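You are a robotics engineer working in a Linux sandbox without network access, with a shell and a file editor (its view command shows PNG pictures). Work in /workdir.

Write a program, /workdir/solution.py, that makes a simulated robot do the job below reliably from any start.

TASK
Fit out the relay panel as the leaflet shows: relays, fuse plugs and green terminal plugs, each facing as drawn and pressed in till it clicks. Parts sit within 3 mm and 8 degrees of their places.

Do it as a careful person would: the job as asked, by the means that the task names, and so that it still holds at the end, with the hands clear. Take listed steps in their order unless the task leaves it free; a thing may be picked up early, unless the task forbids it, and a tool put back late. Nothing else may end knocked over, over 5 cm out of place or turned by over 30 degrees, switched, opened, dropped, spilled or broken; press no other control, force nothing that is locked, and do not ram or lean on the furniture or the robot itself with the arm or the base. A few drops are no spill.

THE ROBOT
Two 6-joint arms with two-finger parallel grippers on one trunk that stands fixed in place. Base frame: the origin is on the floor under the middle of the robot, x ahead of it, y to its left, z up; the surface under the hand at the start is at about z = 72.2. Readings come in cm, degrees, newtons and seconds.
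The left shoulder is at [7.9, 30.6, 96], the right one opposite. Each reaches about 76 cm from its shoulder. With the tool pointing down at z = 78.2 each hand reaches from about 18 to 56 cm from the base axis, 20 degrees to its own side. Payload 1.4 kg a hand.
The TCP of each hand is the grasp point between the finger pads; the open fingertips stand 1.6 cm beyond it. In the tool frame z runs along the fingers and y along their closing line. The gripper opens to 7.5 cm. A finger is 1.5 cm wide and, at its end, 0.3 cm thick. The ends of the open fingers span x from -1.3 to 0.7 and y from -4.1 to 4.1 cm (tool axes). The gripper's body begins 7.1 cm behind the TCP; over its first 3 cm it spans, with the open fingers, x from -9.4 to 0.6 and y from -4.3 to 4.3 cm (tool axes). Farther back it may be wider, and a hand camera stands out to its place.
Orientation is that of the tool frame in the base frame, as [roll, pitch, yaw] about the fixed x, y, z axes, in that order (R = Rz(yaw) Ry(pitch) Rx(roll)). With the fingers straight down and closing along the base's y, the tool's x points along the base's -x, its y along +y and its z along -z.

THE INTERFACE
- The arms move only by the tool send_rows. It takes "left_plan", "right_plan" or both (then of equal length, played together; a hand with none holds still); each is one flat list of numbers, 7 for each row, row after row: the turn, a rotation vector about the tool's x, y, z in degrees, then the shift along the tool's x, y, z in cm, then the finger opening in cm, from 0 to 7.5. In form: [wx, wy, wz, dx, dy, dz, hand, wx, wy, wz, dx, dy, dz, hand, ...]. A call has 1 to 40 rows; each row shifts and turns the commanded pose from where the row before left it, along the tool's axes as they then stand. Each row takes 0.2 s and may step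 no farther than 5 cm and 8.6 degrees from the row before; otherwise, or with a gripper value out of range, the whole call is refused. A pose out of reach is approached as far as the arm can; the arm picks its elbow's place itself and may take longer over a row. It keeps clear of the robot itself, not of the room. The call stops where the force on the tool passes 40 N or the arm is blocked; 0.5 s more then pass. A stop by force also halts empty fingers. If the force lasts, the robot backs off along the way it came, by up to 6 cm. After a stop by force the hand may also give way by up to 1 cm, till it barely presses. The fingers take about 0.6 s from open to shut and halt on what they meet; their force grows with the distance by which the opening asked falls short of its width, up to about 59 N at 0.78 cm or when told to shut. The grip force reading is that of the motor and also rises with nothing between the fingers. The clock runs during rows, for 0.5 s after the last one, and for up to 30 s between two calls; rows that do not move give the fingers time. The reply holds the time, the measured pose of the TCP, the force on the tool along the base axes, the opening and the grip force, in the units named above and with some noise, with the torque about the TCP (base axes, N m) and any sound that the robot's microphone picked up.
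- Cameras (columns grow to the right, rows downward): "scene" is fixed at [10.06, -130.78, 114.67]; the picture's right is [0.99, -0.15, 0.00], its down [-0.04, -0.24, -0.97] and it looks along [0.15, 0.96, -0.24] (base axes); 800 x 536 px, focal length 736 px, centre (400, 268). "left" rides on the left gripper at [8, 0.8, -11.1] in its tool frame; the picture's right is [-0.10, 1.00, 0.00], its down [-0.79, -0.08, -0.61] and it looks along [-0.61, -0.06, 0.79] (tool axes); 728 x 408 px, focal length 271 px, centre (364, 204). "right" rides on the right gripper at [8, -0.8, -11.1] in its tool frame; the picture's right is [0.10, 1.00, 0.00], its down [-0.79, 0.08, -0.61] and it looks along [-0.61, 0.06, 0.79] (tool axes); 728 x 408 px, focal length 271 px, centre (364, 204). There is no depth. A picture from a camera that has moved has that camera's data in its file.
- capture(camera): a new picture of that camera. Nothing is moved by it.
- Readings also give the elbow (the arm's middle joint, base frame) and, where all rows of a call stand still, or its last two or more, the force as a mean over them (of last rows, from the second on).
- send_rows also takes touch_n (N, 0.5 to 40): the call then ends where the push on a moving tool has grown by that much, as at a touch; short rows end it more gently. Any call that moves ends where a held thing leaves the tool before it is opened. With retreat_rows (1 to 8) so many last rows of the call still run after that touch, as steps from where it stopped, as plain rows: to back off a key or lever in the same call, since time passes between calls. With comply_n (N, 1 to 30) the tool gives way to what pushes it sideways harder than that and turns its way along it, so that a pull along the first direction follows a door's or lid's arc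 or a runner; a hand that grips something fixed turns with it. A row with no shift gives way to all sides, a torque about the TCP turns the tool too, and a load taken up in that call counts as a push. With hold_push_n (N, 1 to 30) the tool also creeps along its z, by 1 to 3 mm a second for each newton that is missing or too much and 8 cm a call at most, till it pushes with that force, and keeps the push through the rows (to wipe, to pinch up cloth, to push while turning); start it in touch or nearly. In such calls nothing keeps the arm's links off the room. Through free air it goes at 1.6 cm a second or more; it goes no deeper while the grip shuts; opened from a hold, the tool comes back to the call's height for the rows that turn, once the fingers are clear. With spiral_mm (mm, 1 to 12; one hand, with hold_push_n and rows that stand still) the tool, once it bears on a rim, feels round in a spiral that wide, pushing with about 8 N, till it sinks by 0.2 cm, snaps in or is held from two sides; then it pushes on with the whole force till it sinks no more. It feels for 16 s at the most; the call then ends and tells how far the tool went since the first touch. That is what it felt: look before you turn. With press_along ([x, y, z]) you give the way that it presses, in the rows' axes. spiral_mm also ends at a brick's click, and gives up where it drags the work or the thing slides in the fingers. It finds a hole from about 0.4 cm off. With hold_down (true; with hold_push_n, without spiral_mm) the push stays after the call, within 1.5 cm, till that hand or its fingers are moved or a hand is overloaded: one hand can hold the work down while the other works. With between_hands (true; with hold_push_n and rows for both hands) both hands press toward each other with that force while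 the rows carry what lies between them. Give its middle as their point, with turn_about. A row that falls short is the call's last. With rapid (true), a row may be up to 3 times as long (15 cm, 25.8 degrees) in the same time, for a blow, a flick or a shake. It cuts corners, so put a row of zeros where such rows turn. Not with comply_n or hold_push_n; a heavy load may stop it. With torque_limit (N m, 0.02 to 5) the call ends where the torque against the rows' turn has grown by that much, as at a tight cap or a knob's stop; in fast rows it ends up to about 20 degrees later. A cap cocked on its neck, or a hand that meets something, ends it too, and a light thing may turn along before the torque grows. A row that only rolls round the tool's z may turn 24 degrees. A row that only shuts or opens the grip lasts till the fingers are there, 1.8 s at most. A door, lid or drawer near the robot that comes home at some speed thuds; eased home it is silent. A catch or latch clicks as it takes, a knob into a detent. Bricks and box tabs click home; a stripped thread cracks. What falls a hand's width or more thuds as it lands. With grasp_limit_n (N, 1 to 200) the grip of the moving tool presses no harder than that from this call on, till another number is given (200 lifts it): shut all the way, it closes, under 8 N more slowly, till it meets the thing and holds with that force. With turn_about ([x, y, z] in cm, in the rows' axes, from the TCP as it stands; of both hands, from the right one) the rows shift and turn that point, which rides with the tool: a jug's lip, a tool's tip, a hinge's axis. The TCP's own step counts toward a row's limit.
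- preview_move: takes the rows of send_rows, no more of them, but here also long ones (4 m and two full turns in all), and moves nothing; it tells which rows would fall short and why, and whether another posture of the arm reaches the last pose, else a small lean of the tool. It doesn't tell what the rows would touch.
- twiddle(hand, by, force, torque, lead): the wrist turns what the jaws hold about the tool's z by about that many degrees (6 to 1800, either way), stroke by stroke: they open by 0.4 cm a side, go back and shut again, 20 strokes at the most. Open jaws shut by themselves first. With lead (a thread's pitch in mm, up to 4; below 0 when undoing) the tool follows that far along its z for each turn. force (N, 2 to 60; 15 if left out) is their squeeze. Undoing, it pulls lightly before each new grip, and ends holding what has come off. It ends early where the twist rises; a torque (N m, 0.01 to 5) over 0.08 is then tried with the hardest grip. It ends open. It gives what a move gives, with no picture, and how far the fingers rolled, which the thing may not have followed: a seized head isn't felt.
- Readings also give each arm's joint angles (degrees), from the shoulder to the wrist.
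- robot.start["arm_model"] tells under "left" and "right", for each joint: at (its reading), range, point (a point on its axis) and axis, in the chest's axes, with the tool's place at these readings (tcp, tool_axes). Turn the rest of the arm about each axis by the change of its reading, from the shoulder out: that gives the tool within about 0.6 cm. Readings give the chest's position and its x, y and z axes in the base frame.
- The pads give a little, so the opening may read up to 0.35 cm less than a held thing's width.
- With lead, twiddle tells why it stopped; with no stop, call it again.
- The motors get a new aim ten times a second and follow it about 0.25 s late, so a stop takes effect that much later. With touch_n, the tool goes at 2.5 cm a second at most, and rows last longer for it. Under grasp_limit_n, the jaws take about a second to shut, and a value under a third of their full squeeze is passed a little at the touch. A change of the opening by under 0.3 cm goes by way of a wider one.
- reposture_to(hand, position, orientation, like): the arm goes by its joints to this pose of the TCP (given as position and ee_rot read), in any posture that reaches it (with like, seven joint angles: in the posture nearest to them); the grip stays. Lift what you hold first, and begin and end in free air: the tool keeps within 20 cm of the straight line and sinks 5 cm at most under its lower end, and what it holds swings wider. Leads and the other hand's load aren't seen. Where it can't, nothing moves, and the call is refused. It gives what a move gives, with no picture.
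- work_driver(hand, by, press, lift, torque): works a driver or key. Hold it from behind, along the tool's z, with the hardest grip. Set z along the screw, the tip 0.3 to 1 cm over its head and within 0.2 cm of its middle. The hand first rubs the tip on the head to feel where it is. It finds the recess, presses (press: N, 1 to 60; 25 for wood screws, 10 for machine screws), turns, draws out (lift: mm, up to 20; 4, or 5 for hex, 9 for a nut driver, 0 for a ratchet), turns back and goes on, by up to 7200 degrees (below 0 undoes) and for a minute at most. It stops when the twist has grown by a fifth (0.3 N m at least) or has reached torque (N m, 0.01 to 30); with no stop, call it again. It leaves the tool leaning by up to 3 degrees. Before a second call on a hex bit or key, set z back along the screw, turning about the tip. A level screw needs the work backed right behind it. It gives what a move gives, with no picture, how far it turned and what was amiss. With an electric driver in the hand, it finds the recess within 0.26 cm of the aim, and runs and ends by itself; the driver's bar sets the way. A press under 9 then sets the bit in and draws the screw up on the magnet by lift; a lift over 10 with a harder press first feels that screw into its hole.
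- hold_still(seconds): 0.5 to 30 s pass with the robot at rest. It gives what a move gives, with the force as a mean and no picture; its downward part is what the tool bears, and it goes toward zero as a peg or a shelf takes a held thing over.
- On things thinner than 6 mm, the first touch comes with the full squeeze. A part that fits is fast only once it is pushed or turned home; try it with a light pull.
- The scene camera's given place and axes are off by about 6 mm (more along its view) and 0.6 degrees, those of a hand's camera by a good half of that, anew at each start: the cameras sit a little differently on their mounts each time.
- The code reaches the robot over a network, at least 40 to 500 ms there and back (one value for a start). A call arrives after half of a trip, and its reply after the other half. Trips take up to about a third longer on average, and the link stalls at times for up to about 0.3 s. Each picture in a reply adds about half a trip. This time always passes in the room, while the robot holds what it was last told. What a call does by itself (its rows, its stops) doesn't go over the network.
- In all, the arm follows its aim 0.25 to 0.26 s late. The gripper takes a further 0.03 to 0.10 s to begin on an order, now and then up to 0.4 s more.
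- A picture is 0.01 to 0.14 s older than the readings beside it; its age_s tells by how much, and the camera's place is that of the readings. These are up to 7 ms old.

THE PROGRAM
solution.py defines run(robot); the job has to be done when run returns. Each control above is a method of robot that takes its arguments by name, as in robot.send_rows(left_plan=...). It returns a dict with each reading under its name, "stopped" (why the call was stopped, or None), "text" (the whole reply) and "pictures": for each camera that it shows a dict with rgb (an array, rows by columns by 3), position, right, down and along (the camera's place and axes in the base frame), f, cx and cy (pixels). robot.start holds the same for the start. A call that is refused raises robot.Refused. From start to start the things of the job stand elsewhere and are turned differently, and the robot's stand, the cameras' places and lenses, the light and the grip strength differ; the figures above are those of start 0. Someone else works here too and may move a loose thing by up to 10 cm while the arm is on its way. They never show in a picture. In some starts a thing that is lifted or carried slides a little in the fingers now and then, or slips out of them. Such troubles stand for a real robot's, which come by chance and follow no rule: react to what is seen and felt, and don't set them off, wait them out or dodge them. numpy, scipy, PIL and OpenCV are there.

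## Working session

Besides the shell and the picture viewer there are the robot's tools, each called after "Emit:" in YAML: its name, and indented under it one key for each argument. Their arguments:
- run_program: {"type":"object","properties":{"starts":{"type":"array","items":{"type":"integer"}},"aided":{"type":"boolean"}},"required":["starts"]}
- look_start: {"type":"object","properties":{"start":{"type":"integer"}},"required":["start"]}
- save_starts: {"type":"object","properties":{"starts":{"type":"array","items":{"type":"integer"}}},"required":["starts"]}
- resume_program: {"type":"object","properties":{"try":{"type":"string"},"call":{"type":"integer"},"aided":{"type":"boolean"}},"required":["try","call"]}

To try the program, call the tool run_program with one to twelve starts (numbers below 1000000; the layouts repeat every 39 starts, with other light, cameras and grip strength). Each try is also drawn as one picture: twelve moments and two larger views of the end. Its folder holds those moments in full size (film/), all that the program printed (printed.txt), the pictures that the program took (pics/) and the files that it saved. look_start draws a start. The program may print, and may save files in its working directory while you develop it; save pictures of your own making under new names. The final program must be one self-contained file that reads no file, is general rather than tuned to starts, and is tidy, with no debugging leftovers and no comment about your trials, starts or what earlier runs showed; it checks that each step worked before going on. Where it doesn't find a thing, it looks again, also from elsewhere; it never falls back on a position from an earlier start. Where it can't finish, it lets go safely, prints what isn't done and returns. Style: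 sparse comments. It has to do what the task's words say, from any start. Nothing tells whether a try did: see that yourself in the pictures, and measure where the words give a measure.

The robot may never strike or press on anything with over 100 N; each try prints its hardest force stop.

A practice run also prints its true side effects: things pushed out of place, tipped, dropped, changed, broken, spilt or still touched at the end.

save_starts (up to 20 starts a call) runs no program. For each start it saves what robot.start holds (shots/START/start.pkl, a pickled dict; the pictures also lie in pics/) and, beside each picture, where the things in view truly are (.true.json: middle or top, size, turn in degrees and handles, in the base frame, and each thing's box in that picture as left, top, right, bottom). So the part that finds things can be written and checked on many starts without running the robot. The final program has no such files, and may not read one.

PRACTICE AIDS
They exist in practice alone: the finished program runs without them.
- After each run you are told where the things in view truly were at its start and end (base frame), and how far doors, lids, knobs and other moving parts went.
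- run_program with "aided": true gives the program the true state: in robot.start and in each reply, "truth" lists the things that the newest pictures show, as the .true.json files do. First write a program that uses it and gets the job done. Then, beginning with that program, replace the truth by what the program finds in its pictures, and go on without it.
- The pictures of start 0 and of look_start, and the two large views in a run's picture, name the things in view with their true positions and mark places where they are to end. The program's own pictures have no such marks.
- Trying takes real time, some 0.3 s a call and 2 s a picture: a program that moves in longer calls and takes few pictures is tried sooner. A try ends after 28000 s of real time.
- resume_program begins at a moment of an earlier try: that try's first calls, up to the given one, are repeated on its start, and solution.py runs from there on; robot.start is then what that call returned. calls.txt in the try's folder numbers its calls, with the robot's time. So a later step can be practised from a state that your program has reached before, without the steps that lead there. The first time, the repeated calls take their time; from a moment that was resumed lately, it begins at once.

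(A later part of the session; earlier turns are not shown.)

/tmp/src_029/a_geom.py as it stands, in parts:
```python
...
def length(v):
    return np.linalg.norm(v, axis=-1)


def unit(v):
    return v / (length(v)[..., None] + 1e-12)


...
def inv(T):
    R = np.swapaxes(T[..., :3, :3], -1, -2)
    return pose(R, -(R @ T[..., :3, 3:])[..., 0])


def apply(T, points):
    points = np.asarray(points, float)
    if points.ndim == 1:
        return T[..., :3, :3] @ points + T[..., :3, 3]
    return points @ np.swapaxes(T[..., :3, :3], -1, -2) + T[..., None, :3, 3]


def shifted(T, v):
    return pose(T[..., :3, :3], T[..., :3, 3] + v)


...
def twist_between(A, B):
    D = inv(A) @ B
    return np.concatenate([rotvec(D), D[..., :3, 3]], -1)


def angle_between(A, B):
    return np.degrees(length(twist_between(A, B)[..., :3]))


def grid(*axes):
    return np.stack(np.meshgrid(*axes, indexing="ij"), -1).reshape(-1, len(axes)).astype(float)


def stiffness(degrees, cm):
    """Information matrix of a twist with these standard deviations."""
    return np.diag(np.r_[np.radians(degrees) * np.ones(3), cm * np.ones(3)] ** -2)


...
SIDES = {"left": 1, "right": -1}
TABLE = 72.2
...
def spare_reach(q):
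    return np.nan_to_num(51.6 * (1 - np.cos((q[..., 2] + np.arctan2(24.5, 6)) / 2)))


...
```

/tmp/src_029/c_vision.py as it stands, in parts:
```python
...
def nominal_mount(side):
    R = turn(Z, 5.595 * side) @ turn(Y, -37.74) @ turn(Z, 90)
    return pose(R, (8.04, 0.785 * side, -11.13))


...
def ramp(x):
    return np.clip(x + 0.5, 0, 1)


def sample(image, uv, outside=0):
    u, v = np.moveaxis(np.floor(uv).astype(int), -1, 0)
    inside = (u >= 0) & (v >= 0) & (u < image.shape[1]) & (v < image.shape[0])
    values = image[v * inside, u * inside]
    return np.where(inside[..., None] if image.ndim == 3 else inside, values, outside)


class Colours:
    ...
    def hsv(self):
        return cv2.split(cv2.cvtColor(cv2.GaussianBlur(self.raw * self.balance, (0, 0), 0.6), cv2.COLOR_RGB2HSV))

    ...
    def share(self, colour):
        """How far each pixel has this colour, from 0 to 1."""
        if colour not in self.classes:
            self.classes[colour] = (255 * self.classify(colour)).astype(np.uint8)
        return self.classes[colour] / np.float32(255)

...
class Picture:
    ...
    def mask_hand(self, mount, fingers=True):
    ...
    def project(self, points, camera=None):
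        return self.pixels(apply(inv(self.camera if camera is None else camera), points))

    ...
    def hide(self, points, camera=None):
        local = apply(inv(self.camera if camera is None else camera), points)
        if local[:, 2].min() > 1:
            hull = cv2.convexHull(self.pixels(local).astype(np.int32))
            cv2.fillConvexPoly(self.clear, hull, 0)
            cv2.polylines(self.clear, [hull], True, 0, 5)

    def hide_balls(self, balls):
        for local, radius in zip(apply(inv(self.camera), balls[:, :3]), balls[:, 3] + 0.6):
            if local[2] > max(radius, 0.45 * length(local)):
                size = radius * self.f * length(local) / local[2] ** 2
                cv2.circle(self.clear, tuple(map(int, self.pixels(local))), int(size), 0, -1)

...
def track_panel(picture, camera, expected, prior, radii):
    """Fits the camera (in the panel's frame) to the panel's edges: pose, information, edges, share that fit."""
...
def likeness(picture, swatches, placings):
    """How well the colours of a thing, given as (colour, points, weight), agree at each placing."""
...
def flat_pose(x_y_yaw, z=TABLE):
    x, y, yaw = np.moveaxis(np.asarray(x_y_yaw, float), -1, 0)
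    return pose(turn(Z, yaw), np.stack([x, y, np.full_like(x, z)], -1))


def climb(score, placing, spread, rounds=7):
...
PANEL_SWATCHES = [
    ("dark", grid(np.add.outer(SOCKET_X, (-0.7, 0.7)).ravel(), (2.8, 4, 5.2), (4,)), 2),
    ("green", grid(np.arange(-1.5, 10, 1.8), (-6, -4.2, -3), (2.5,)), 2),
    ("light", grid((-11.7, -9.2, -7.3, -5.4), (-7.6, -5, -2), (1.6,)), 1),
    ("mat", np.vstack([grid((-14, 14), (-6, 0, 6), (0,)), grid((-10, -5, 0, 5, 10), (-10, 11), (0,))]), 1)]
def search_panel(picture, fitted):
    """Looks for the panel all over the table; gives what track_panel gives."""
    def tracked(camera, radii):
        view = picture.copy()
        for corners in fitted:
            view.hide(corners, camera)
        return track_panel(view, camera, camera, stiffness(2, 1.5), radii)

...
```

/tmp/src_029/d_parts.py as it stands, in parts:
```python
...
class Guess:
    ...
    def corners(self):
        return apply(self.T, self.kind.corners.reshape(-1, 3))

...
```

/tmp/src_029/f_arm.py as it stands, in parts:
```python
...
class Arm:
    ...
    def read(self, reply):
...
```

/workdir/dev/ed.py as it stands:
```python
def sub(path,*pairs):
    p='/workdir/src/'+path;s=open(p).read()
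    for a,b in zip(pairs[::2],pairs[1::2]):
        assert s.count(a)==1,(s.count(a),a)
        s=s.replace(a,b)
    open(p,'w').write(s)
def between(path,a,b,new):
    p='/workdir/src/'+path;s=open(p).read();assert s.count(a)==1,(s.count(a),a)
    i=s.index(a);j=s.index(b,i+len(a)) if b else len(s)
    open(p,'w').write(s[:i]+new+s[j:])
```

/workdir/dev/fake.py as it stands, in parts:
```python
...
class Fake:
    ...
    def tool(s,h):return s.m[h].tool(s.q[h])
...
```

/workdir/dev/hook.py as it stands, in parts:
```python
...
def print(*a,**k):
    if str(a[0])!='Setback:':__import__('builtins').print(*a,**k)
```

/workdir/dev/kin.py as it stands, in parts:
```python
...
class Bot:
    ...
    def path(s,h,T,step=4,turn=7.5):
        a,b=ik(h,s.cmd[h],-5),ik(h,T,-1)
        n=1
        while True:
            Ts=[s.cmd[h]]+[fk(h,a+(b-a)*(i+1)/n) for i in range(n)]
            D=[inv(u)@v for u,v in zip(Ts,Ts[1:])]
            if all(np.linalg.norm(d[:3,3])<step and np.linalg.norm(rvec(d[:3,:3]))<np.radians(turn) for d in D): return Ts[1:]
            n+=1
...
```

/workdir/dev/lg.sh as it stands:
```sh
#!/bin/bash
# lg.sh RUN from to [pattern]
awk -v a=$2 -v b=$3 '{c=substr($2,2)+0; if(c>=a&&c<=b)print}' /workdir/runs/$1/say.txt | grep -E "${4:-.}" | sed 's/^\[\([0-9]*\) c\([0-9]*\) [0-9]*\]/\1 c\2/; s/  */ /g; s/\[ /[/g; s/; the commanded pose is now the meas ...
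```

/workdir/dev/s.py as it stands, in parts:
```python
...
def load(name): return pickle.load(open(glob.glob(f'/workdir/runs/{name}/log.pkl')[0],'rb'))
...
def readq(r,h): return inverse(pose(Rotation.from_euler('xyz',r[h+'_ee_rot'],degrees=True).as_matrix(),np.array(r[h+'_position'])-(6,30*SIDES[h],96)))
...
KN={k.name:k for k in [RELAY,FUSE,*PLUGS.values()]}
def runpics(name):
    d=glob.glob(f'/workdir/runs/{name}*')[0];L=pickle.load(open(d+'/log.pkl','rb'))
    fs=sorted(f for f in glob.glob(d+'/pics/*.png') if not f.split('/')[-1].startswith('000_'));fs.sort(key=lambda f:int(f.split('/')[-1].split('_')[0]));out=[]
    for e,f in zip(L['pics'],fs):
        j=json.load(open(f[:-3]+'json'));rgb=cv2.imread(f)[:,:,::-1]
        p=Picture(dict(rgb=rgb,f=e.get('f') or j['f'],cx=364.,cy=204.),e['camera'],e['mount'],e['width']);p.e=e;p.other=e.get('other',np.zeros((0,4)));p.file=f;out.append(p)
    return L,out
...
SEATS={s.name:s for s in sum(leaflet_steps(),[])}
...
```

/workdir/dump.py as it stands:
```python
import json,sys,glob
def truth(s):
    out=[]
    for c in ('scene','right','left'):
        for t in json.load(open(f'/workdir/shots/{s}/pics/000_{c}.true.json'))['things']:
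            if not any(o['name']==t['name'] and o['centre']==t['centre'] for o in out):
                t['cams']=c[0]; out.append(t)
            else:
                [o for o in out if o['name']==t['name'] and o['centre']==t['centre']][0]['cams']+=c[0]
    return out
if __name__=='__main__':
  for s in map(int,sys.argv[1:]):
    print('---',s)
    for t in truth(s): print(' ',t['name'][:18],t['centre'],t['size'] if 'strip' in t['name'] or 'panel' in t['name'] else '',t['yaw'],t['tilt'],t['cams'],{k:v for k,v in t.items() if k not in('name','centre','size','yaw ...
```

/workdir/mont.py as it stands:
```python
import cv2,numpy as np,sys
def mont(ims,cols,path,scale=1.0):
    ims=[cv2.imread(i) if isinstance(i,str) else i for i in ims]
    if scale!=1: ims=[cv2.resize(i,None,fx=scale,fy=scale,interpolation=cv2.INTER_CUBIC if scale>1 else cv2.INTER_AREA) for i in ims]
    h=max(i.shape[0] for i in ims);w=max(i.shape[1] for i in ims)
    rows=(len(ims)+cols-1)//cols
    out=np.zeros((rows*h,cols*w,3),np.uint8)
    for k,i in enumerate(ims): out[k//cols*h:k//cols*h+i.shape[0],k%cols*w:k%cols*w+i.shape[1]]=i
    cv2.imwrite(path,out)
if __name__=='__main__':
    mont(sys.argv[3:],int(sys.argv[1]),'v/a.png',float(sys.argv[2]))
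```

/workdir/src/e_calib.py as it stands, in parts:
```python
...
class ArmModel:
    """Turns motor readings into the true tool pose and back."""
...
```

```bash
cd /workdir && export OPENBLAS_NUM_THREADS=1; cat > dev/rd.py <<'E'
import sys,pickle
L=pickle.load(open(f'/workdir/runs/{sys.argv[1]}/log.pkl','rb'));a,b=int(sys.argv[2]),int(sys.argv[3])
for c in L['calls']:
    r=c['r']
    if a<=c['n']<=b and 'left_width' in r:
        h=(c['hands'] or [c['args'].get('hand','left')])[0]
        print(c['n'],h,r['clock'],r[h+'_position'],r[h+'_force'],r[h+'_width'],r.get('heard',''),(r['stopped'] or '')[:30],*[f"| {t['name'][:7]} {t['centre']} y{t['yaw']:.0f} t{t['tilt']}" for t in r.get('truth') or [] if any(k in t['name'] for k in sys.argv[4:]) and (t['centre'][1]>38 or 'blue' not in t['name'])])
E
python3 dev/rd.py 030_start92 31 37 panel; python3 dev/rd.py 030_start131 45 51 panel;python3 dev/rd.py 029_start57 47 53 panel; python3 dev/rd.py 028_start42 31 37 panel; dev/lg.sh 030_start92 0 110 | tr '\n' ';'; echo; dev/lg.sh 030_start131 0 80 discord| tr '\n' ';'; echo; W=160 dev/lg.sh 030_start131 198 228;  python3 dev/rd.py 030_start131 204 226 "relay strip" blue
```

```text
31 left 59.6 [42.47, 18.41, 87.02] [4.9, -0.2, -0.8] 7.5   | relay p [46.9, 11.3, 74.2] y91 t0
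33 left 61.8 [49.34, 17.06, 87.01] [-7.9, 0.1, 0.9] 7.5   | relay p [46.9, 11.3, 74.2] y91 t0
35 left 68.9 [40.74, 14.58, 82.74] [4.1, -2.8, -1.2] 7.5   | relay p [47.9, 14.2, 74.2] y90 t0
37 left 71.6 [40.1, 14.14, 82.19] [0.5, 0.9, 2.8] 7.5   | relay p [47.9, 14.2, 74.2] y90 t0
45 right 96.8 [39.79, 11.11, 89.8] [-2.6, -6.5, -1.5] 7.5   | relay p [46.9, 11.3, 74.2] y91 t0
47 right 102.6 [47.66, 2.91, 87.08] [-6.4, -2.9, 1.3] 7.5   | relay p [46.9, 11.3, 74.2] y91 t0
49 right 109.4 [40.31, 8.45, 86.08] [2.8, 3.2, -1.7] 7.5   | relay p [46.1, 8.4, 74.2] y91 t0
51 right 118.5 [47.93, 2.78, 85.43] [-11.2, -4.1, -1.2] 7.5   | relay p [46.1, 8.4, 74.2] y91 t0
47 right 94.1 [39.24, 10.87, 86.15] [-5.2, -10.2, -1.0] 7.5   | relay p [46.4, 8.1, 74.2] y91 t0
49 right 101.8 [40.26, 6.65, 84.78] [3.5, 6.0, -1.9] 7.5   | relay p [46.4, 8.1, 74.2] y91 t0
51 right 108.8 [42.5, 2.85, 83.66] [0.5, 1.2, -3.5] 7.5   | relay p [43.7, 9.6, 74.2] y87 t0
53 right 117.5 [38.36, 11.72, 91.75] [-5.2, -11.5, -1.3] 7.5   | relay p [43.7, 9.6, 74.2] y87 t0
31 left 54.7 [46.2, -0.99, 89.49] [-10.4, 3.9, -1.3] 7.51   | relay p [43.5, -5.5, 74.2] y11 t0
33 left 61.0 [36.96, -8.1, 86.23] [5.1, -9.9, -1.9] 7.51   | relay p [43.5, -5.5, 74.2] y11 t0
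35 left 67.5 [39.55, 0.27, 84.48] [5.2, -2.7, -2.8] 7.51   | relay p [43.3, 0.0, 74.2] y4 t0
37 left 76.3 [42.77, -2.35, 85.43] [-4.1, 4.3, 0.0] 7.51   | relay p [43.3, 0.0, 74.2] y4 t0
12 c28 discord 4;13 c30 discord 18;14 c32 discord 46;15 c34 discord 67;16 c36 discord 0;17 c38 discord 0;18 c40 discord 0;19 c42 discord 0;20 c44 discord 0;21 c46 discord 0;22 c48 discord 0;23 c50 discord 0;24 c52 discord 0;24 c54 TROUBLE the panel is not seen well enough survey get_bearings calibrate;37 c80 discord 0;38 c82 discord 1;39 c84 discord 1;40 c86 discord 1;41 c88 discord 1;42 c90 discord 2;43 c92 discord 2;44 c96 discord 2;45 c98 discord 2;46 c100 discord 3;47 c102 discord 4;48 c104 discord 5;49 c106 discord 4;50 c110 discord 4;
12 c28 discord 0;13 c30 discord 0;14 c32 discord 1;15 c34 discord 2;16 c36 discord 2;17 c38 discord 3;18 c40 discord 4;19 c44 discord 4;20 c46 discord 4;21 c48 discord 4;22 c50 discord 504;23 c52 discord 3;24 c54 discord 3;25 c56 discord 3;26 c58 discord 3;27 c60 discord 3;28 c62 discord 3;29 c66 discord 964;30 c68 discord 2;31 c70 discord 4;32 c72 discord 4;33 c74 discord 6;34 c76 discord 7;35 c78 discord 7;
73 c200 SEATED K3
73 c200 ck pick
74 c202 examine blue [('relay', 0, 1.8), ('relay', 0, 3.9)] snug 0.86 [69.67 49.05 75.34]
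74 c202 pick left 10.489319615731928 [-0.12 -0.99 -0.01] [-0.81 0.1 -0.57] 5.278871265572473
75 c204 review blue snug 0.80 [0.18 0.37 0.04]
75 c211 TROUBLE out of reach pick:2001 reach_round:1973 settle approach
75 c211 ck pick
75 c212 STOP {'stopped': 'stopped in row 7 (left hand): the arm was blocked', 'clock': 473.2, "left joints allow a turn about the tool's z of": [120.0, -120.0],
75 c213 TROUBLE stopped in row 7 (left hand): the arm was blocked pick:1981 examine close_look travel follow send
75 c213 ck pick
76 c215 examine blue [('relay', 0, 1.5), ('relay', 0, 4.3)] snug 0.89 [69.64 49.25 75.39]
76 c215 pick left 10.70465953215653 [-0.12 -0.99 0. ] [-0.81 0.1 -0.57] 5.25182547600815
77 c217 review blue snug 0.80 [-0.23 -0.08 -0.04]
77 c222 reached [0.23 0.09 -0.05] [0.34 0.04 0.56]
77 c223 shut 2.76 2.700000000002753 relay
78 c225 held blue 0.64 [-0.01 -0.1 -0.15] [0.02 -0.04 0.17] 2.76
78 c225 next [1000. 1000. 3.6]
78 c225 put down [53.2 41.6 73. ]
79 c227 held blue 0.63 [0.03 -0.01 -0.03] [-0. -0. 0.] 2.76
205 left 457.2 [67.59, 51.46, 77.85] [7.2, 0.2, -1.3] 5.31   | blue re [66.5, 51.7, 75.1] y-116 t0 | relay s [62.0, 42.3, 72.9] y-116 t0
206 left 459.4 [67.45, 51.2, 74.21] [-1.3, -1.1, 3.0] 5.31   | blue re [66.5, 51.7, 75.1] y-116 t0 | relay s [62.0, 42.3, 72.9] y-116 t0
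207 left 461.9 [67.26, 51.62, 74.29] [-5.4, -1.1, 2.2] 5.31   | blue re [66.5, 51.7, 75.1] y-116 t0 | relay s [62.0, 42.3, 72.9] y-116 t0
208 left 464.5 [67.31, 51.52, 74.33] [-8.7, -2.3, 3.6] 5.31   | blue re [66.5, 51.7, 75.1] y-116 t0 | relay s [62.0, 42.3, 72.9] y-116 t0
209 left 467.4 [66.36, 51.33, 71.44] [6.3, 1.1, -3.9] 5.31   | blue re [66.5, 51.7, 75.1] y-116 t0 | relay s [62.0, 42.3, 72.9] y-116 t0
210 left 468.8 [68.09, 51.68, 73.8] [6.6, 3.2, -3.2] 5.31   | blue re [66.4, 51.7, 75.1] y-119 t0 | relay s [62.0, 42.3, 72.9] y-116 t0
211 left 470.5 [68.13, 51.81, 78.92] [-5.0, -0.7, -1.1] 5.31   | blue re [66.5, 51.6, 75.1] y-120 t0 | relay s [62.0, 42.3, 72.9] y-116 t0
212 left 473.2 [64.78, 49.28, 80.57] [-3.0, -0.6, 0.0] 5.31  stopped in row 7 (left hand):  | blue re [66.4, 51.6, 75.1] y-120 t0 | relay s [61.9, 42.3, 72.9] y-116 t0
213 left 474.2 [64.25, 49.06, 79.86] [-7.5, -4.1, -0.2] 5.31   | blue re [66.4, 51.6, 75.1] y-120 t0 | relay s [61.9, 42.3, 72.9] y-116 t0
214 left 475.6 [64.66, 50.08, 80.21] [8.0, 2.3, -2.1] 5.31   | blue re [66.4, 51.6, 75.1] y-120 t0 | relay s [61.9, 42.3, 72.9] y-116 t0
216 left 480.7 [66.97, 51.49, 78.1] [0.1, 1.1, 2.0] 5.31   | blue re [66.4, 51.6, 75.1] y-120 t0 | relay s [61.9, 42.3, 72.9] y-116 t0
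218 left 482.4 [66.78, 51.1, 77.14] [10.0, 1.9, -3.9] 5.31   | blue re [66.4, 51.6, 75.1] y-120 t0 | relay s [61.9, 42.3, 72.9] y-116 t0
219 left 484.8 [67.16, 51.18, 77.6] [1.7, 1.4, 1.9] 5.31   | blue re [66.4, 51.6, 75.1] y-120 t0 | relay s [61.9, 42.3, 72.9] y-116 t0
220 left 486.5 [67.46, 51.27, 75.29] [-5.2, -0.1, 3.2] 5.31   | blue re [66.4, 51.6, 75.1] y-120 t0 | relay s [61.9, 42.3, 72.9] y-116 t0
221 left 489.1 [66.85, 51.21, 74.26] [-1.6, 0.8, 3.5] 5.31   | blue re [66.4, 51.6, 75.1] y-120 t0 | relay s [61.9, 42.3, 72.9] y-116 t0
222 left 491.7 [66.96, 51.06, 74.67] [-2.0, -0.3, 2.5] 5.31   | blue re [66.4, 51.6, 75.1] y-120 t0 | relay s [61.9, 42.3, 72.9] y-116 t0
223 left 493.4 [67.14, 51.02, 74.76] [0.8, 0.9, 1.6] 2.76   | blue re [66.4, 51.6, 75.1] y-125 t1 | relay s [61.9, 42.3, 72.9] y-116 t0
224 left 495.2 [66.9, 50.86, 77.57] [9.9, 2.6, -5.1] 2.76   | blue re [66.0, 51.4, 77.8] y-126 t1 | relay s [61.5, 42.3, 74.3] y-116 t6
226 left 499.3 [49.23, 42.55, 74.9] [-3.1, -1.0, 3.8] 2.76   | blue re [49.1, 43.0, 75.4] y-145 t2 | relay s [58.0, 41.6, 72.9] y-115 t0
```

```bash
cd /workdir && export OPENBLAS_NUM_THREADS=1; cat > /tmp/t.py <<'E'
exec(open('/workdir/dev/s.py').read())
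for rn,a,b in (('030_start131',203,213),):
  L=load(rn)
  for c in L['calls']:
    if a<=c['n']<=b and 'left_width' in c['r']:
        q=readq(c['r'],'left');aim=c['aim']['left'];print(c['n'],np.degrees(aim).round(1),np.degrees(q).round(1),spare_reach(aim).round(2),spare_reach(q).round(2))
for rn in ('030_start92','028_start92'):
  L=load(rn)
  print([(i,e['h'][0],e.get('count'),round(e.get('share',0),2),int(e.get('found',0))) for i,e in enumerate(L['pics'][:26]) if 'count' in e])
  print(twist_between(nominal_mount(1),L['pics'][13]['mount']),twist_between(nominal_mount(1),L['mounts'][0]))
L,P=runpics('030_start92')
cv2.imwrite('/workdir/v/a.png',np.vstack([np.hstack([cv2.resize(P[i].raw[:,:,::-1],None,fx=.6,fy=.6,interpolation=cv2.INTER_AREA) for i in r]) for r in ((1,12,13),(14,15,16),(17,19,22))]))
E
python3 /tmp/t.py | sed 's/np.float64//g; s/np.int64//g'
```

```text
203 [ 12.6  78.1 -51.9  24.5  35.  -33.2] [ 12.7  77.5 -53.7  26.1  34.3 -32.2] 1.16 0.99
205 [ 13.1  75.5 -52.1  22.8  32.7 -33.2] [ 12.9  78.3 -55.2  25.7  33.5 -32.8] 1.14 0.87
206 [ 12.6  82.7 -52.4  19.7  32.7 -31.9] [ 12.7  81.6 -53.8  21.2  33.1 -32.2] 1.12 0.99
207 [ 12.7  83.1 -54.7  21.6  34.  -31.7] [ 13.2  82.6 -56.5  23.6  33.1 -32.3] 0.91 0.76
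208 [ 12.6  84.4 -58.9  24.5  34.2 -31.9] [ 13.1  83.3 -58.1  24.9  33.1 -32.2] 0.59 0.64
209 [ 12.5  86.2 -63.9  27.8  34.2 -32. ] [ 13.   91.7 -70.5  32.9  33.4 -32.6] 0.3 0.06
210 [ 12.5  86.2 -63.9  27.8  34.2 -32. ] [ 12.9  90.1 -70.4  29.6  33.6 -32.3] 0.3 0.07
211 [ 13.2  79.4 -60.5  30.   32.9 -31.7] [ 13.1  79.8 -60.4  28.6  33.  -32. ] 0.49 0.49
212 [ 17.6  65.2 -43.2  29.7   2.9   1.3] [ 17.2  66.2 -42.8  29.9   3.2   0.8] 2.13 2.18
213 [ 17.6  65.2 -43.2  29.7   2.9   1.3] [ 17.2  66.1 -41.5  29.8   3.3   0.7] 2.13 2.35
[(1, 'l', 532, (0.9), 1), (7, 'r', 0, 0, 0), (8, 'r', 552, (0.84), 1), (12, 'l', 569, (0.6), 1), (13, 'l', 697, (0.94), 1), (14, 'l', 570, (0.88), 1), (15, 'l', 616, (0.92), 1), (16, 'l', 598, (0.2), 0), (17, 'l', 557, (0.14), 0), (18, 'l', 634, (0.17), 0), (19, 'l', 620, (0.19), 0), (20, 'l', 666, (0.2), 0), (21, 'l', 572, (0.13), 0), (22, 'l', 624, (0.22), 0), (23, 'l', 572, (0.19), 0), (24, 'l', 636, (0.22), 0), (25, 'l', 280, (0.75), 1)]
[-0.001  0.004  0.003  0.533 -0.135  0.228] [-0.001  0.004  0.003  0.533 -0.135  0.23 ]
[(0, 'l', 246, (0.84), 1), (1, 'l', 530, (0.89), 1), (2, 'l', 545, (0.88), 1), (3, 'l', 141, (0.82), 1), (4, 'l', 627, (0.89), 1), (5, 'l', 507, (0.76), 1), (6, 'r', 275, (0.85), 1), (7, 'r', 190, (0.82), 1), (8, 'r', 556, (0.82), 1), (9, 'r', 0, 0, 0), (10, 'r', 200, (0.91), 1), (11, 'r', 207, (0.85), 1), (12, 'l', 552, (0.84), 1), (13, 'l', 717, (0.93), 1), (14, 'l', 585, (0.88), 1), (15, 'l', 487, (0.82), 1), (16, 'l', 390, (0.72), 1), (17, 'l', 565, (0.88), 1), (18, 'r', 542, (0.89), 1), (19, 'r', 717, (0.91), 1), (20, 'r', 441, (0.68), 1), (21, 'r', 586, (0.92), 1), (22, 'r', 527, (0.79), 1), (23, 'r', 530, (0.82), 1), (24, 'l', 137, (0.71), 1), (25, 'l', 0, 0, 0)]
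[-0.001  0.004  0.003  0.532 -0.134  0.229] [-0.001  0.004  0.003  0.532 -0.134  0.229]
```

View /workdir/v/a.png

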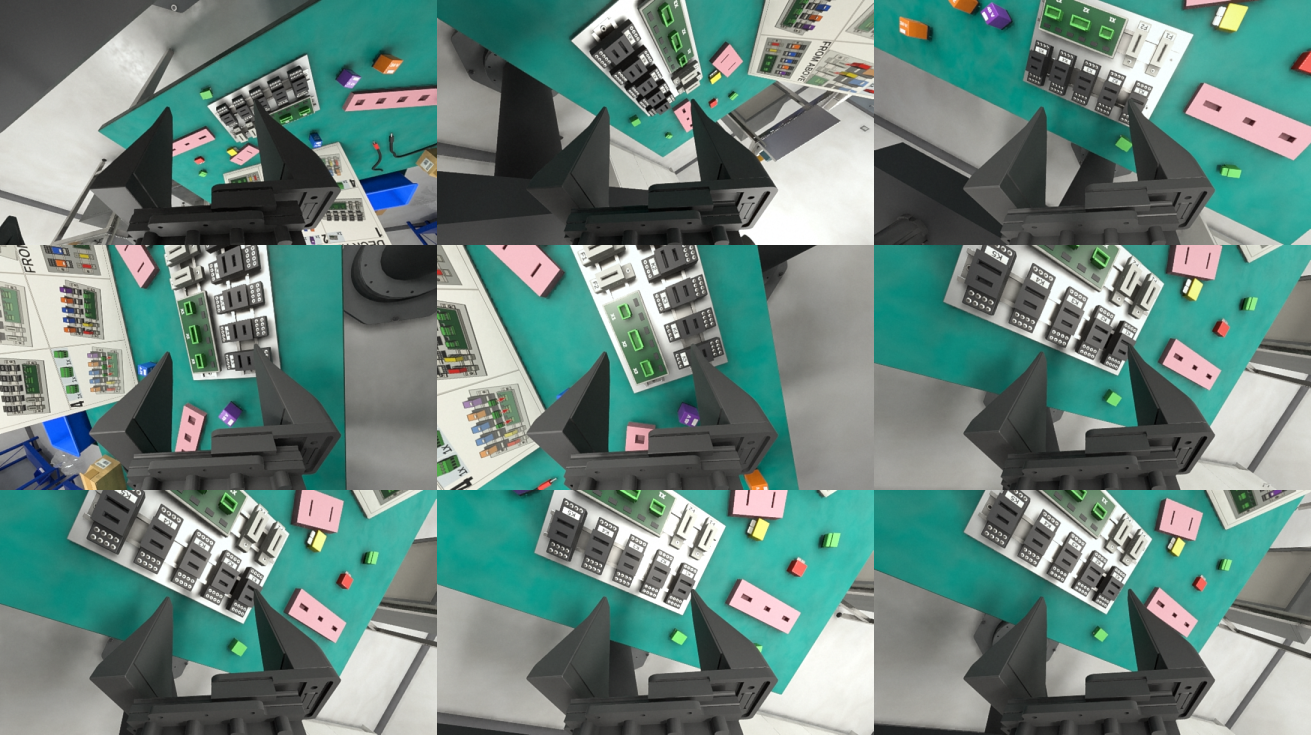

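```bash
cd /workdir && grep -n "^def \|^class " src/c_vision.py; sed -n '/^def track_panel/,$p' src/c_vision.py
```

```text
13:def nominal_mount(side):
18:def finger_rims(width):
22:def ramp(x):
26:def sample(image, uv, outside=0):
33:class Colours:
83:class Picture:
141:def normals_of(tangents):
145:def find_edges(image, uv, normals, radius, contrast=None):
162:def camera_terms(picture, local, normals, offset, weight):
169:def fit_mount(pictures, side):
195:def visible_edges(shape, picture, camera, masked=True):
210:def track_panel(picture, camera, expected, prior, radii):
225:def likeness(picture, swatches, placings):
234:def flat_pose(x_y_yaw, z=TABLE):
239:def climb(score, placing, spread, rounds=7):
256:def search_panel(picture, fitted):
def track_panel(picture, camera, expected, prior, radii):
    """Fits the camera (in the panel's frame) to the panel's edges: pose, information, edges, share that fit."""
    for radius in radii:
        points, normals, beside, _ = visible_edges(PANEL, picture, camera)
        keep = (beside[0] == beside[1]) & (beside[1] != beside[2]) & (beside[2] == beside[3])
        if keep.sum() < 40:
            return camera, np.zeros((6, 6)), 0, 0.0
        local, normals = apply(inv(camera), points[keep]), normals[keep]
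        contrast = unit(LOOKS[beside[2, keep]] - LOOKS[beside[1, keep]])
        offset, strength = find_edges(picture.feature(), picture.pixels(local), normals, radius, contrast)
        H, g = camera_terms(picture, local, normals, offset, strength / (1 + (3 * offset / radius) ** 2))
        camera = nudged(camera, np.linalg.solve(H + prior, g - prior @ twist_between(expected, camera)))
    return camera, H, len(offset), np.mean((strength > 0.1) & (np.abs(offset) < 0.7))


def likeness(picture, swatches, placings):
    """How well the colours of a thing, given as (colour, points, weight), agree at each placing."""
    total = 0
    for colour, points, weight in swatches:
        uv = picture.pixels(apply(inv(picture.camera) @ placings, points))
        total += weight * ((2 * sample(picture.share(colour), uv) - 1) * sample(picture.clear, uv)).mean(-1)
    return total


def flat_pose(x_y_yaw, z=TABLE):
    x, y, yaw = np.moveaxis(np.asarray(x_y_yaw, float), -1, 0)
    return pose(turn(Z, yaw), np.stack([x, y, np.full_like(x, z)], -1))


def climb(score, placing, spread, rounds=7):
    random = np.random.default_rng(0)
    for k in range(rounds):
        twists = random.normal(size=(300, 6)) * spread * 0.75 ** k
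        values = score(nudged(placing, twists))
        placing = nudged(placing, twists[np.argsort(-values)[:8]].mean(0))
    return placing, values.max()


SOCKET_X = np.arange(-9, 9.1, 4.5)
PANEL_SWATCHES = [
    ("dark", grid(np.add.outer(SOCKET_X, (-0.7, 0.7)).ravel(), (2.8, 4, 5.2), (4,)), 2),
    ("green", grid(np.arange(-1.5, 10, 1.8), (-6, -4.2, -3), (2.5,)), 2),
    ("light", grid((-11.7, -9.2, -7.3, -5.4), (-7.6, -5, -2), (1.6,)), 1),
    ("mat", np.vstack([grid((-14, 14), (-6, 0, 6), (0,)), grid((-10, -5, 0, 5, 10), (-10, 11), (0,))]), 1)]


def search_panel(picture, fitted):
    """Looks for the panel all over the table; gives what track_panel gives."""
    def tracked(camera, radii):
        view = picture.copy()
        for corners in fitted:
            view.hide(corners, camera)
        return track_panel(view, camera, camera, stiffness(2, 1.5), radii)

    def merit(result):
        placing = picture.camera @ inv(result[0])
        return result[3] + 0.03 * likeness(picture, PANEL_SWATCHES, placing) - 5 * (1 - placing[2, 2])

    placings = flat_pose(grid(np.arange(22, 76, 2), np.arange(-28, 29, 2), np.arange(0, 360, 12)))
    values = likeness(picture, PANEL_SWATCHES, placings)
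    results = []
    for _ in range(2):
        start = placings[values.argmax()]
        values[(length(placings[:, :3, 3] - start[:3, 3]) < 4) & (placings[:, :3, 0] @ start[:3, 0] > 0.9)] = -99
        placing, _ = climb(lambda T: likeness(picture, PANEL_SWATCHES, T), start, (0.01, 0.01, 0.08, 1, 1, 0.8))
        results.append(tracked(inv(placing) @ picture.camera, (12, 12, 9, 9, 6, 6, 4, 4, 3, 3, 2, 2)))
    camera = max(results, key=merit)[0]  # the row of sockets also matches one socket off
    results += [tracked(shifted(camera, step * X), (9, 6, 6, 4, 4, 3, 3, 2, 2)) for step in (-4.3, 4.3)]
    return max(results, key=merit)
```

```bash
cd /workdir && export OPENBLAS_NUM_THREADS=1; cat > /tmp/t.py <<'E'
exec(open('/workdir/dev/s.py').read())
L,P=runpics('030_start92');m=ArmModel((6,30,96));m.errors=L['errors'][0];print(m.errors[:12]*57.3)
for i in (12,16,17,19,22):
    p=P[i];p.mask_hand(L['mounts'][0]);panel=flat_pose(L['places'][-1]);true=inv(panel)@m.tool(p.e['q'],p.e['slack'])@L['mounts'][0]
    ideal=p.camera@inv(true);t=time.time();r=search_panel(p,[]);t=time.time()-t
    r2=track_panel(p,true,true,stiffness(2,1.5),(6,4,3,2,2))
    print(i,'tilt',np.degrees(np.arccos(ideal[2,2])).round(1),'dz',(ideal[2,3]-TABLE).round(1),'search',r[2:],twist_between(ideal,p.camera@inv(r[0]))*([57]*3+[1]*3),'true',r2[2:],'like',likeness(p,PANEL_SWATCHES,ideal).round(2),likeness(p,PANEL_SWATCHES,p.camera@inv(r[0])).round(2),round(t,1))
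E
python3 /tmp/t.py | sed 's/np.float64//g; s/np.int64//g'; sed -n '33,82p' src/c_vision.py
```

```text
[-2.715  0.457 -0.443 -4.565  1.343  4.35   0.     0.019  0.035  0.06   0.015  0.   ]
12 tilt 0.6 dz -0.1 search (436, (0.06651376146788991)) [  2.286   0.744 118.247   9.389  27.149   1.776] true (514, (0.1575875486381323)) like 0.49 1.51 0.9
16 tilt 0.2 dz -0.2 search (236, (0.19491525423728814)) [ -1.942   2.182 -91.07    4.944  -5.001  -1.313] true (560, (0.9107142857142857)) like 0.11 0.9 0.6
17 tilt 0.3 dz -0.2 search (267, (0.1348314606741573)) [ -2.498   1.276 -91.407   4.672  -5.398  -1.68 ] true (592, (0.9273648648648649)) like 0.2 1.0 0.6
19 tilt 0.3 dz -0.2 search (291, (0.16151202749140894)) [ -3.755   2.988 -56.483   6.95   -2.898   0.46 ] true (585, (0.9401709401709402)) like 0.62 1.02 0.7
22 tilt 0.3 dz -0.2 search (329, (0.3677811550151976)) [  6.276   3.81  -89.118   5.501  -3.966  -0.479] true (577, (0.9306759098786829)) like -0.36 0.35 0.6
class Colours:
    """The colours of a picture, balanced on the grey body of the gripper."""

    def __init__(self, raw):
        grey = raw[345:400, 280:450].mean((0, 1)) + 3
        self.raw, self.balance, self.classes = raw, (grey.mean() / grey).astype(np.float32), {}

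    @lru_cache(4)
    def feature(self):
        return self.raw * self.balance @ TO_FEATURE

    @lru_cache(3)
    def hsv(self):
        return cv2.split(cv2.cvtColor(cv2.GaussianBlur(self.raw * self.balance, (0, 0), 0.6), cv2.COLOR_RGB2HSV))

    @lru_cache(18)
    def share(self, colour):
        """How far each pixel has this colour, from 0 to 1."""
        if colour not in self.classes:
            self.classes[colour] = (255 * self.classify(colour)).astype(np.uint8)
        return self.classes[colour] / np.float32(255)

    def classify(self, colour):
        hue, saturation, value = self.hsv()

        def tone(middle, spread, least):
            off = 180 - np.abs(np.abs(hue - middle) - 180)
            return ramp((spread - off) / 10) * ramp((saturation - least) / 0.12) * ramp((saturation * value - 10) / 8)

        def around(share):
            return cv2.dilate(cv2.erode(share, np.ones((7, 7))), np.ones((71, 71)))

        if colour == "dark":
            return ramp((85 - value) / 40) * ramp((0.4 - saturation) / 0.2)
        if colour == "light":
            return ramp((value - 85) / 40) * ramp((0.25 - saturation) / 0.1) * (1 - self.share("pink"))
        if colour == "busy":
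            light = cv2.GaussianBlur(self.feature()[..., 0], (0, 0), 0.7)
            return ramp(cv2.morphologyEx(light, cv2.MORPH_GRADIENT, np.ones((3, 3))) / (4 + 0.04 * light) - 1.2)
        if colour == "tinted":  # the sides of a blue relay mirror a pink strip
            pale = tone(262, 36, 0.22) * ramp((0.64 - saturation) / 0.1)
            return pale * around(self.share("pink")) * around(tone(*HUES["blue"]))
        share = tone(*HUES[colour])
        if colour == "pink":
            share = share * (1 - cv2.dilate(self.share("red"), np.ones((5, 5))))
        if colour in ("blue", "purple"):
            share = np.clip(share + self.share("tinted") * (1 if colour == "blue" else -1), 0, 1)
        return share
```

```bash
cd /workdir && export OPENBLAS_NUM_THREADS=1; grep -n "^HUES" -A3 src/*.py; grep -n '"busy"\|"dark"\|"light"' src/*.py | cut -c1-140; cat > /tmp/t.py <<'E'
exec(open('/workdir/dev/s.py').read())
rows=[];keep=[]
for d in sorted(glob.glob('/workdir/runs/0[23]*')):
    rn=d.split('/')[-1]
    if rn<'027' or rn in('028_start92','029_start47','029_start57','028_start42'):continue
    try:L,P=runpics(rn)
    except Exception as e:continue
    for i,p in enumerate(P):
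        e=p.e
        if rn=='030_start92' and i in(16,17,19,22):
            m=ArmModel((6,30,96));m.errors=L['errors'][0];T=p.camera@inv(inv(flat_pose(L['places'][-1]))@m.tool(e['q'],e['slack'])@L['mounts'][0])
        elif e.get('found') and e['count']>=250 and e['share']>.7 and (i<26 or i%3==0):T=e['panel']
        else:continue
        p.mask_hand(L['mounts'][e['h']=='right'])
        v=[likeness(p,[s],T)/s[2] for s in PANEL_SWATCHES]
        H=np.dstack(p.colours.hsv()) if hasattr(p,'colours') else np.dstack(p.hsv())
        med=[]
        for c,pts,w in PANEL_SWATCHES:
            uv=p.project(apply(T,pts));ok=sample(p.clear,uv)>.5;med.append(np.median(sample(H,uv)[ok],0) if ok.sum()>3 else np.full(3,np.nan))
        rows.append((rn,i,e['h'],v,med,p.raw[345:400,280:450].mean()));keep.append((p.file,e,T,L['mounts'][e['h']=='right']))
pickle.dump((rows,keep),open('/tmp/pan.pkl','wb'))
V=np.array([r[3] for r in rows]);M=np.array([r[4] for r in rows]);print(len(V));print(np.percentile(V,(1,5,25,50),axis=0))
for k in range(4):print(PANEL_SWATCHES[k][0],np.nanpercentile(M[:,k],(1,10,50,90,99),axis=0).T.round(2).tolist())
for r in rows:
    if r[0]=='030_start92' and r[1] in(16,22):print(np.round(r[3],2),np.round(r[4],2).tolist(),r[5])
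E
python3 /tmp/t.py | sed 's/np.float64//g; s/np.int64//g'
```

```text
src/c_vision.py:4:HUES = {"mat": (171, 25, 0.22), "orange": (27, 12, 0.45), "blue": (219, 20, 0.35), "purple": (272, 26, 0.28),
src/c_vision.py-5-        "red": (2, 12, 0.48), "yellow": (58, 18, 0.33), "green": (118, 26, 0.24), "pink": (345, 28, 0.12)}
src/c_vision.py-6-# The rim of a finger as its own camera sees it: x, distance outward of the pad, z.
src/c_vision.py-7-FINGER_RIM = np.array([
src/c_vision.py:65:        if colour == "dark":
src/c_vision.py:67:        if colour == "light":
src/c_vision.py:69:        if colour == "busy":
src/c_vision.py:250:    ("dark", grid(np.add.outer(SOCKET_X, (-0.7, 0.7)).ravel(), (2.8, 4, 5.2), (4,)), 2),
src/c_vision.py:252:    ("light", grid((-11.7, -9.2, -7.3, -5.4), (-7.6, -5, -2), (1.6,)), 1),
src/d_parts.py:77:    share = np.maximum(share, 0.5 * sample(picture.share("light"), window) * (guesses[0].kind is RELAY))
src/d_parts.py:174:    own, light, ground = [sample(picture.share(name), uv) for name in (colour, "light", "mat")]
src/d_parts.py:186:    busy, dark = [sample(picture.share(name), uv) for name in ("busy", "dark")]
src/h_world.py:35:    ("light", apply(SHEET, grid(np.linspace(-20, 20, 11), (0.8,), (0,))), 1),
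src/h_world.py:36:    ("light", apply(SHEET, grid((-20.2, 20.2), (4, 8, 12, 17, 22), (0,))), 1),
src/h_world.py:286:        self.bare.add(picture, 1.05 - picture.share("dark"))Traceback (most recent call last):
  File "/tmp/t.py", line 16, in <module>
    H=np.dstack(p.colours.hsv()) if hasattr(p,'colours') else np.dstack(p.hsv())
                                                                        ^^^^^
AttributeError: 'Picture' object has no attribute 'hsv'
```

```bash
cd /workdir && export OPENBLAS_NUM_THREADS=1; sed -i "s/H=np.dstack(p.colours.*/H=np.dstack(Colours(p.raw).hsv())/" /tmp/t.py; python3 /tmp/t.py | sed 's/np.float64//g; s/np.int64//g'
```

```text
1289
[[-1.    -0.373 -0.413 -0.25 ]
 [-0.891 -0.171 -0.168 -0.125]
 [-0.457  0.094  0.083  0.25 ]
 [-0.094  0.404  0.358  0.5  ]]
dark [[25.22, 208.51, 229.06, 314.4, 346.61], [0.01, 0.02, 0.04, 0.46, 0.65], [27.53, 54.98, 83.18, 114.11, 157.47]]
green [[113.05, 120.2, 131.86, 137.69, 139.56], [0.12, 0.22, 0.37, 0.55, 0.63], [63.06, 77.6, 104.85, 141.68, 168.86]]
light [[14.86, 31.89, 73.37, 172.12, 253.82], [0.01, 0.02, 0.04, 0.08, 0.39], [67.27, 95.01, 148.76, 210.49, 248.51]]
mat [[163.27, 173.85, 174.73, 175.67, 201.38], [0.11, 0.54, 0.66, 0.75, 0.81], [62.9, 102.16, 127.22, 152.22, 171.95]]
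[-0.57 -0.07  0.83  0.56] [[312.95001220703125, 0.019999999552965164, 105.5999984741211], [124.9000015258789, 0.20000000298023224, 137.47999572753906], [125.25, 0.03999999910593033, 231.49000549316406], [174.30999755859375, 0.6399999856948853, 141.85000610351562]] 54.68249554367201
[-0.77 -0.13  0.82  0.62] [[302.6600036621094, 0.019999999552965164, 109.79000091552734], [125.83999633789062, 0.20000000298023224, 140.0500030517578], [125.51000213623047, 0.029999999329447746, 207.1699981689453], [174.24000549316406, 0.6299999952316284, 147.6699981689453]] 56.180392156862744
```

```bash
cd /workdir && export OPENBLAS_NUM_THREADS=1; cat > dev/srch.py <<'E'
exec(open('/workdir/dev/s.py').read())
rows,keep=pickle.load(open('/tmp/pan.pkl','rb'))
idx=[k for k,r in enumerate(rows) if k%6==0 or r[0]=='030_start92' and r[1] in(16,17,19,22)][int(sys.argv[1])::2]
res=[]
for k in idx:
    f,e,T,mount=keep[k];true=inv(T)@e['camera'];early=rows[k][1]<16
    cam=ArmModel((6,30*SIDES[e['h']],96)).tool(e['q'])@mount if early else e['camera']
    p=Picture(dict(rgb=cv2.imread(f)[:,:,::-1],f=e['f'],cx=364.,cy=204.),cam,mount,e['width']);p.mask_hand(mount);p.hide_balls(e['other'])
    for n,kn,H,tool,c in e['held']:p.hide(apply(tool@H,grid(*KN[kn].bounds.T)))
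    r=search_panel(p,[apply(SEATS[n].T,SEATS[n].kind.corners[0]*1.1) for n in e['filled']])
    ok=length((inv(r[0])-inv(true))[:3,3])<.6 and angle_between(r[0],true)<2.5;acc=r[2]>=180 and r[3]>.64 and unit(r[0][:3,3])[2]>.35
    res.append((0 if early else 1 if not e['held'] else 2,ok and acc,acc and not ok))
res=np.array(res,int)
print(*[f"{n}: {res[res[:,0]==g,1].sum()}/{(res[:,0]==g).sum()} false {res[res[:,0]==g,2].sum()};" for g,n in enumerate(('early','free','held'))])
E
t(){ python3 dev/srch.py 0 & python3 dev/srch.py 1; wait; }; t
python3 - <<'E'
import sys;sys.path[:0]=['/workdir/dev']
from ed import *
sub('c_vision.py','''        if colour == "light":
''','''        if colour == "socket":
            mat = np.average(value, weights=self.share("mat") + 1e-3)
            return ramp((mat - value) / (0.2 * mat)) * ramp((0.25 - saturation) / 0.1)
        if colour == "light":
''','"pink": (345, 28, 0.12)}','"pink": (345, 28, 0.12),\n        "board": (124, 30, 0.06)}',
'("dark", grid(np.add','("socket", grid(np.add','("green", grid(np.arange(-1.5','("board", grid(np.arange(-1.5')
E
t
```

```text
early: 29/38 false 2; free: 21/32 false 1; held: 10/39 false 0;
early: 27/37 false 0; free: 33/42 false 0; held: 9/30 false 0;
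early: 34/37 false 0; free: 35/42 false 1; held: 11/30 false 0;
early: 33/38 false 2; free: 28/32 false 1; held: 10/39 false 0;
```

```bash
cd /workdir && export OPENBLAS_NUM_THREADS=1; python3 - <<'E'
s=open('dev/srch.py').read()
s=s.replace("    res.append(","    if not(ok and acc) and (acc or not e['held']) and len(sys.argv)>2:print(*rows[k][:2],len(e['filled']),'ref',e['count'],round(e['share'],2),'got',r[2],round(r[3],2),(twist_between(inv(true),inv(r[0]))*([57]*3+[1]*3)).round(1),likeness(p,PANEL_SWATCHES,cam@inv(true)).round(1),likeness(p,PANEL_SWATCHES,cam@inv(r[0])).round(1))\n    res.append(")
open('dev/srch.py','w').write(s)
E
python3 dev/srch.py 0 v > /tmp/a.txt & python3 dev/srch.py 1 v >/tmp/b.txt; wait; cat /tmp/a.txt /tmp/b.txt | sed 's/  */ /g'
```

```text
027_start100 42 2 ref 278 0.8 got 205 0.4 [ 5.3 2.4 21.6 25.8 25.2 0.3] 1.2 1.6
027_start74 24 0 ref 371 0.84 got 394 0.42 [-5.8 -0.1 -0.2 0. -0.4 -0.4] 2.4 2.9
027_start77 9 0 ref 353 0.85 got 383 0.25 [ 0.3 -6.2 -5.7 0.9 1. -1.1] 3.0 3.5
028_start196 153 9 ref 324 0.84 got 168 0.24 [ -0.3 -3. -173.7 0. -8.6 0. ] 2.2 0.5
028_start60 108 7 ref 316 0.89 got 320 0.35 [-6.2 1.5 0.4 -0.2 -0. -1.4] 1.7 2.5
029_start55 5 0 ref 393 0.74 got 439 0.45 [-3.7 -7.9 3.9 0.6 -1. -1.2] 4.1 4.0
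030_start131 17 0 ref 518 0.89 got 543 0.65 [ 0. 0.2 -0. 4.5 0. -0. ] 4.4 3.2
030_start76 66 4 ref 315 0.73 got 318 0.45 [-4.9 1.1 0.6 -0.2 -0. -0.9] 1.9 2.7
030_start92 1 0 ref 532 0.9 got 591 0.36 [-6.7 0. -1.6 -0.1 1.3 0.2] 4.0 3.5
030_start92 17 0 ref 557 0.14 got 559 0.18 [-0.2 0.3 4.1 0.3 0.6 -0.2] 3.8 2.7
early: 34/37 false 0; free: 35/42 false 1; held: 11/30 false 0;
027_start53 6 0 ref 304 0.8 got 300 0.77 [-0.1 0.6 -0.4 -0.7 0.3 0.4] 3.2 3.0
028_start108 33 1 ref 302 0.74 got 189 0.19 [ 0.8 -1.2 14.6 3.3 -0.9 -1.1] 1.8 1.5
028_start43 5 0 ref 269 0.86 got 310 0.48 [ 3.3 5.3 3.5 0.4 1.5 -1.7] 2.5 2.7
029_start62 13 0 ref 586 0.86 got 560 0.55 [ 0.2 -0.6 -0. 4.5 0. 0. ] 4.9 2.3
029_start68 15 0 ref 512 0.79 got 512 0.24 [ 1.8 -1. 3.8 -2.2 -1.8 -1.9] 4.1 3.8
029_start70 16 0 ref 520 0.83 got 459 0.4 [ 0.2 0.4 -0.1 -2.5 -0. 0. ] 4.3 3.0
030_start131 60 3 ref 297 0.7 got 320 0.45 [ 0.1 -0.7 -0.1 -3.7 0. -0.1] 2.4 1.2
030_start170 12 0 ref 547 0.84 got 496 0.67 [ 0. -0.2 -0. 4.5 0. 0. ] 4.2 2.8
030_start94 17 0 ref 475 0.82 got 382 0.69 [ 0.1 -0.2 0. 4.6 0. 0. ] 4.0 2.5
early: 33/38 false 2; free: 28/32 false 1; held: 10/39 false 0;
```

```bash
cd /workdir && export OPENBLAS_NUM_THREADS=1; python3 - <<'E'
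s=open('src/c_vision.py').read()
a=s.index("    results = []\n    for _ in range(2):\n        start = placings")
s=s[:a]+'''    results, narrow = [], (7, 6, 5, 4, 4, 3, 3, 2, 2)
    for _ in range(3):
        start = placings[values.argmax()]
        values[(length(placings[:, :3, 3] - start[:3, 3]) < 4) & (placings[:, :3, 0] @ start[:3, 0] > 0.9)] = -99
        placing, _ = climb(lambda T: likeness(picture, PANEL_SWATCHES, T), start, (0.01, 0.01, 0.08, 1, 1, 0.8))
        results += [tracked(inv(placing) @ picture.camera, wide + narrow) for wide in ((7, 7), (14, 12, 9, 9))]
    for _ in range(2):  # the row of sockets also matches one socket off
        camera = max(results, key=merit)[0]
        results += [tracked(shifted(camera, step * X), narrow) for step in (-4.4, 0, 4.4)]
    return max(results, key=merit)
'''
open('src/c_vision.py','w').write(s)
E
time (python3 dev/srch.py 0 v > /tmp/a.txt & python3 dev/srch.py 1 v >/tmp/b.txt; wait); cat /tmp/a.txt /tmp/b.txt | sed 's/  */ /g'
```

```text
027_start100 42 2 ref 278 0.8 got 188 0.55 [ 2. 0.6 -2.5 -7.5 25.8 -0.3] 1.2 0.2
027_start74 24 0 ref 371 0.84 got 401 0.46 [-6.4 -0.1 -0.2 0. -0.4 -0.4] 2.4 3.1
027_start77 9 0 ref 353 0.85 got 365 0.56 [ 2.6 -2.4 -1.4 -0.2 0.9 -1.1] 3.0 3.2
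028_start196 153 9 ref 324 0.84 got 183 0.38 [ -8. -0.4 -178.3 -8. -9.3 -2. ] 2.2 0.3
028_start60 108 7 ref 316 0.89 got 319 0.35 [-6.2 1.5 0.4 -0.2 -0. -1.4] 1.7 2.5
029_start55 5 0 ref 393 0.74 got 439 0.45 [-3.7 -7.9 3.9 0.6 -1. -1.2] 4.1 4.1
early: 35/37 false 0; free: 38/42 false 0; held: 11/30 false 0;
027_start53 6 0 ref 304 0.8 got 300 0.77 [-0.1 0.6 -0.4 -0.7 0.3 0.4] 3.2 3.0
029_start62 13 0 ref 586 0.86 got 618 0.42 [-3.5 -3.6 0.2 0.1 -0.3 -2.1] 4.9 4.5
030_start131 60 3 ref 297 0.7 got 268 0.47 [ 0.5 -0.9 -0.1 2.7 0. -0. ] 2.4 2.0
early: 36/38 false 1; free: 31/32 false 0; held: 17/39 false 0;
real	6m22.047s
user	12m12.571s
sys	0m3.083s
```

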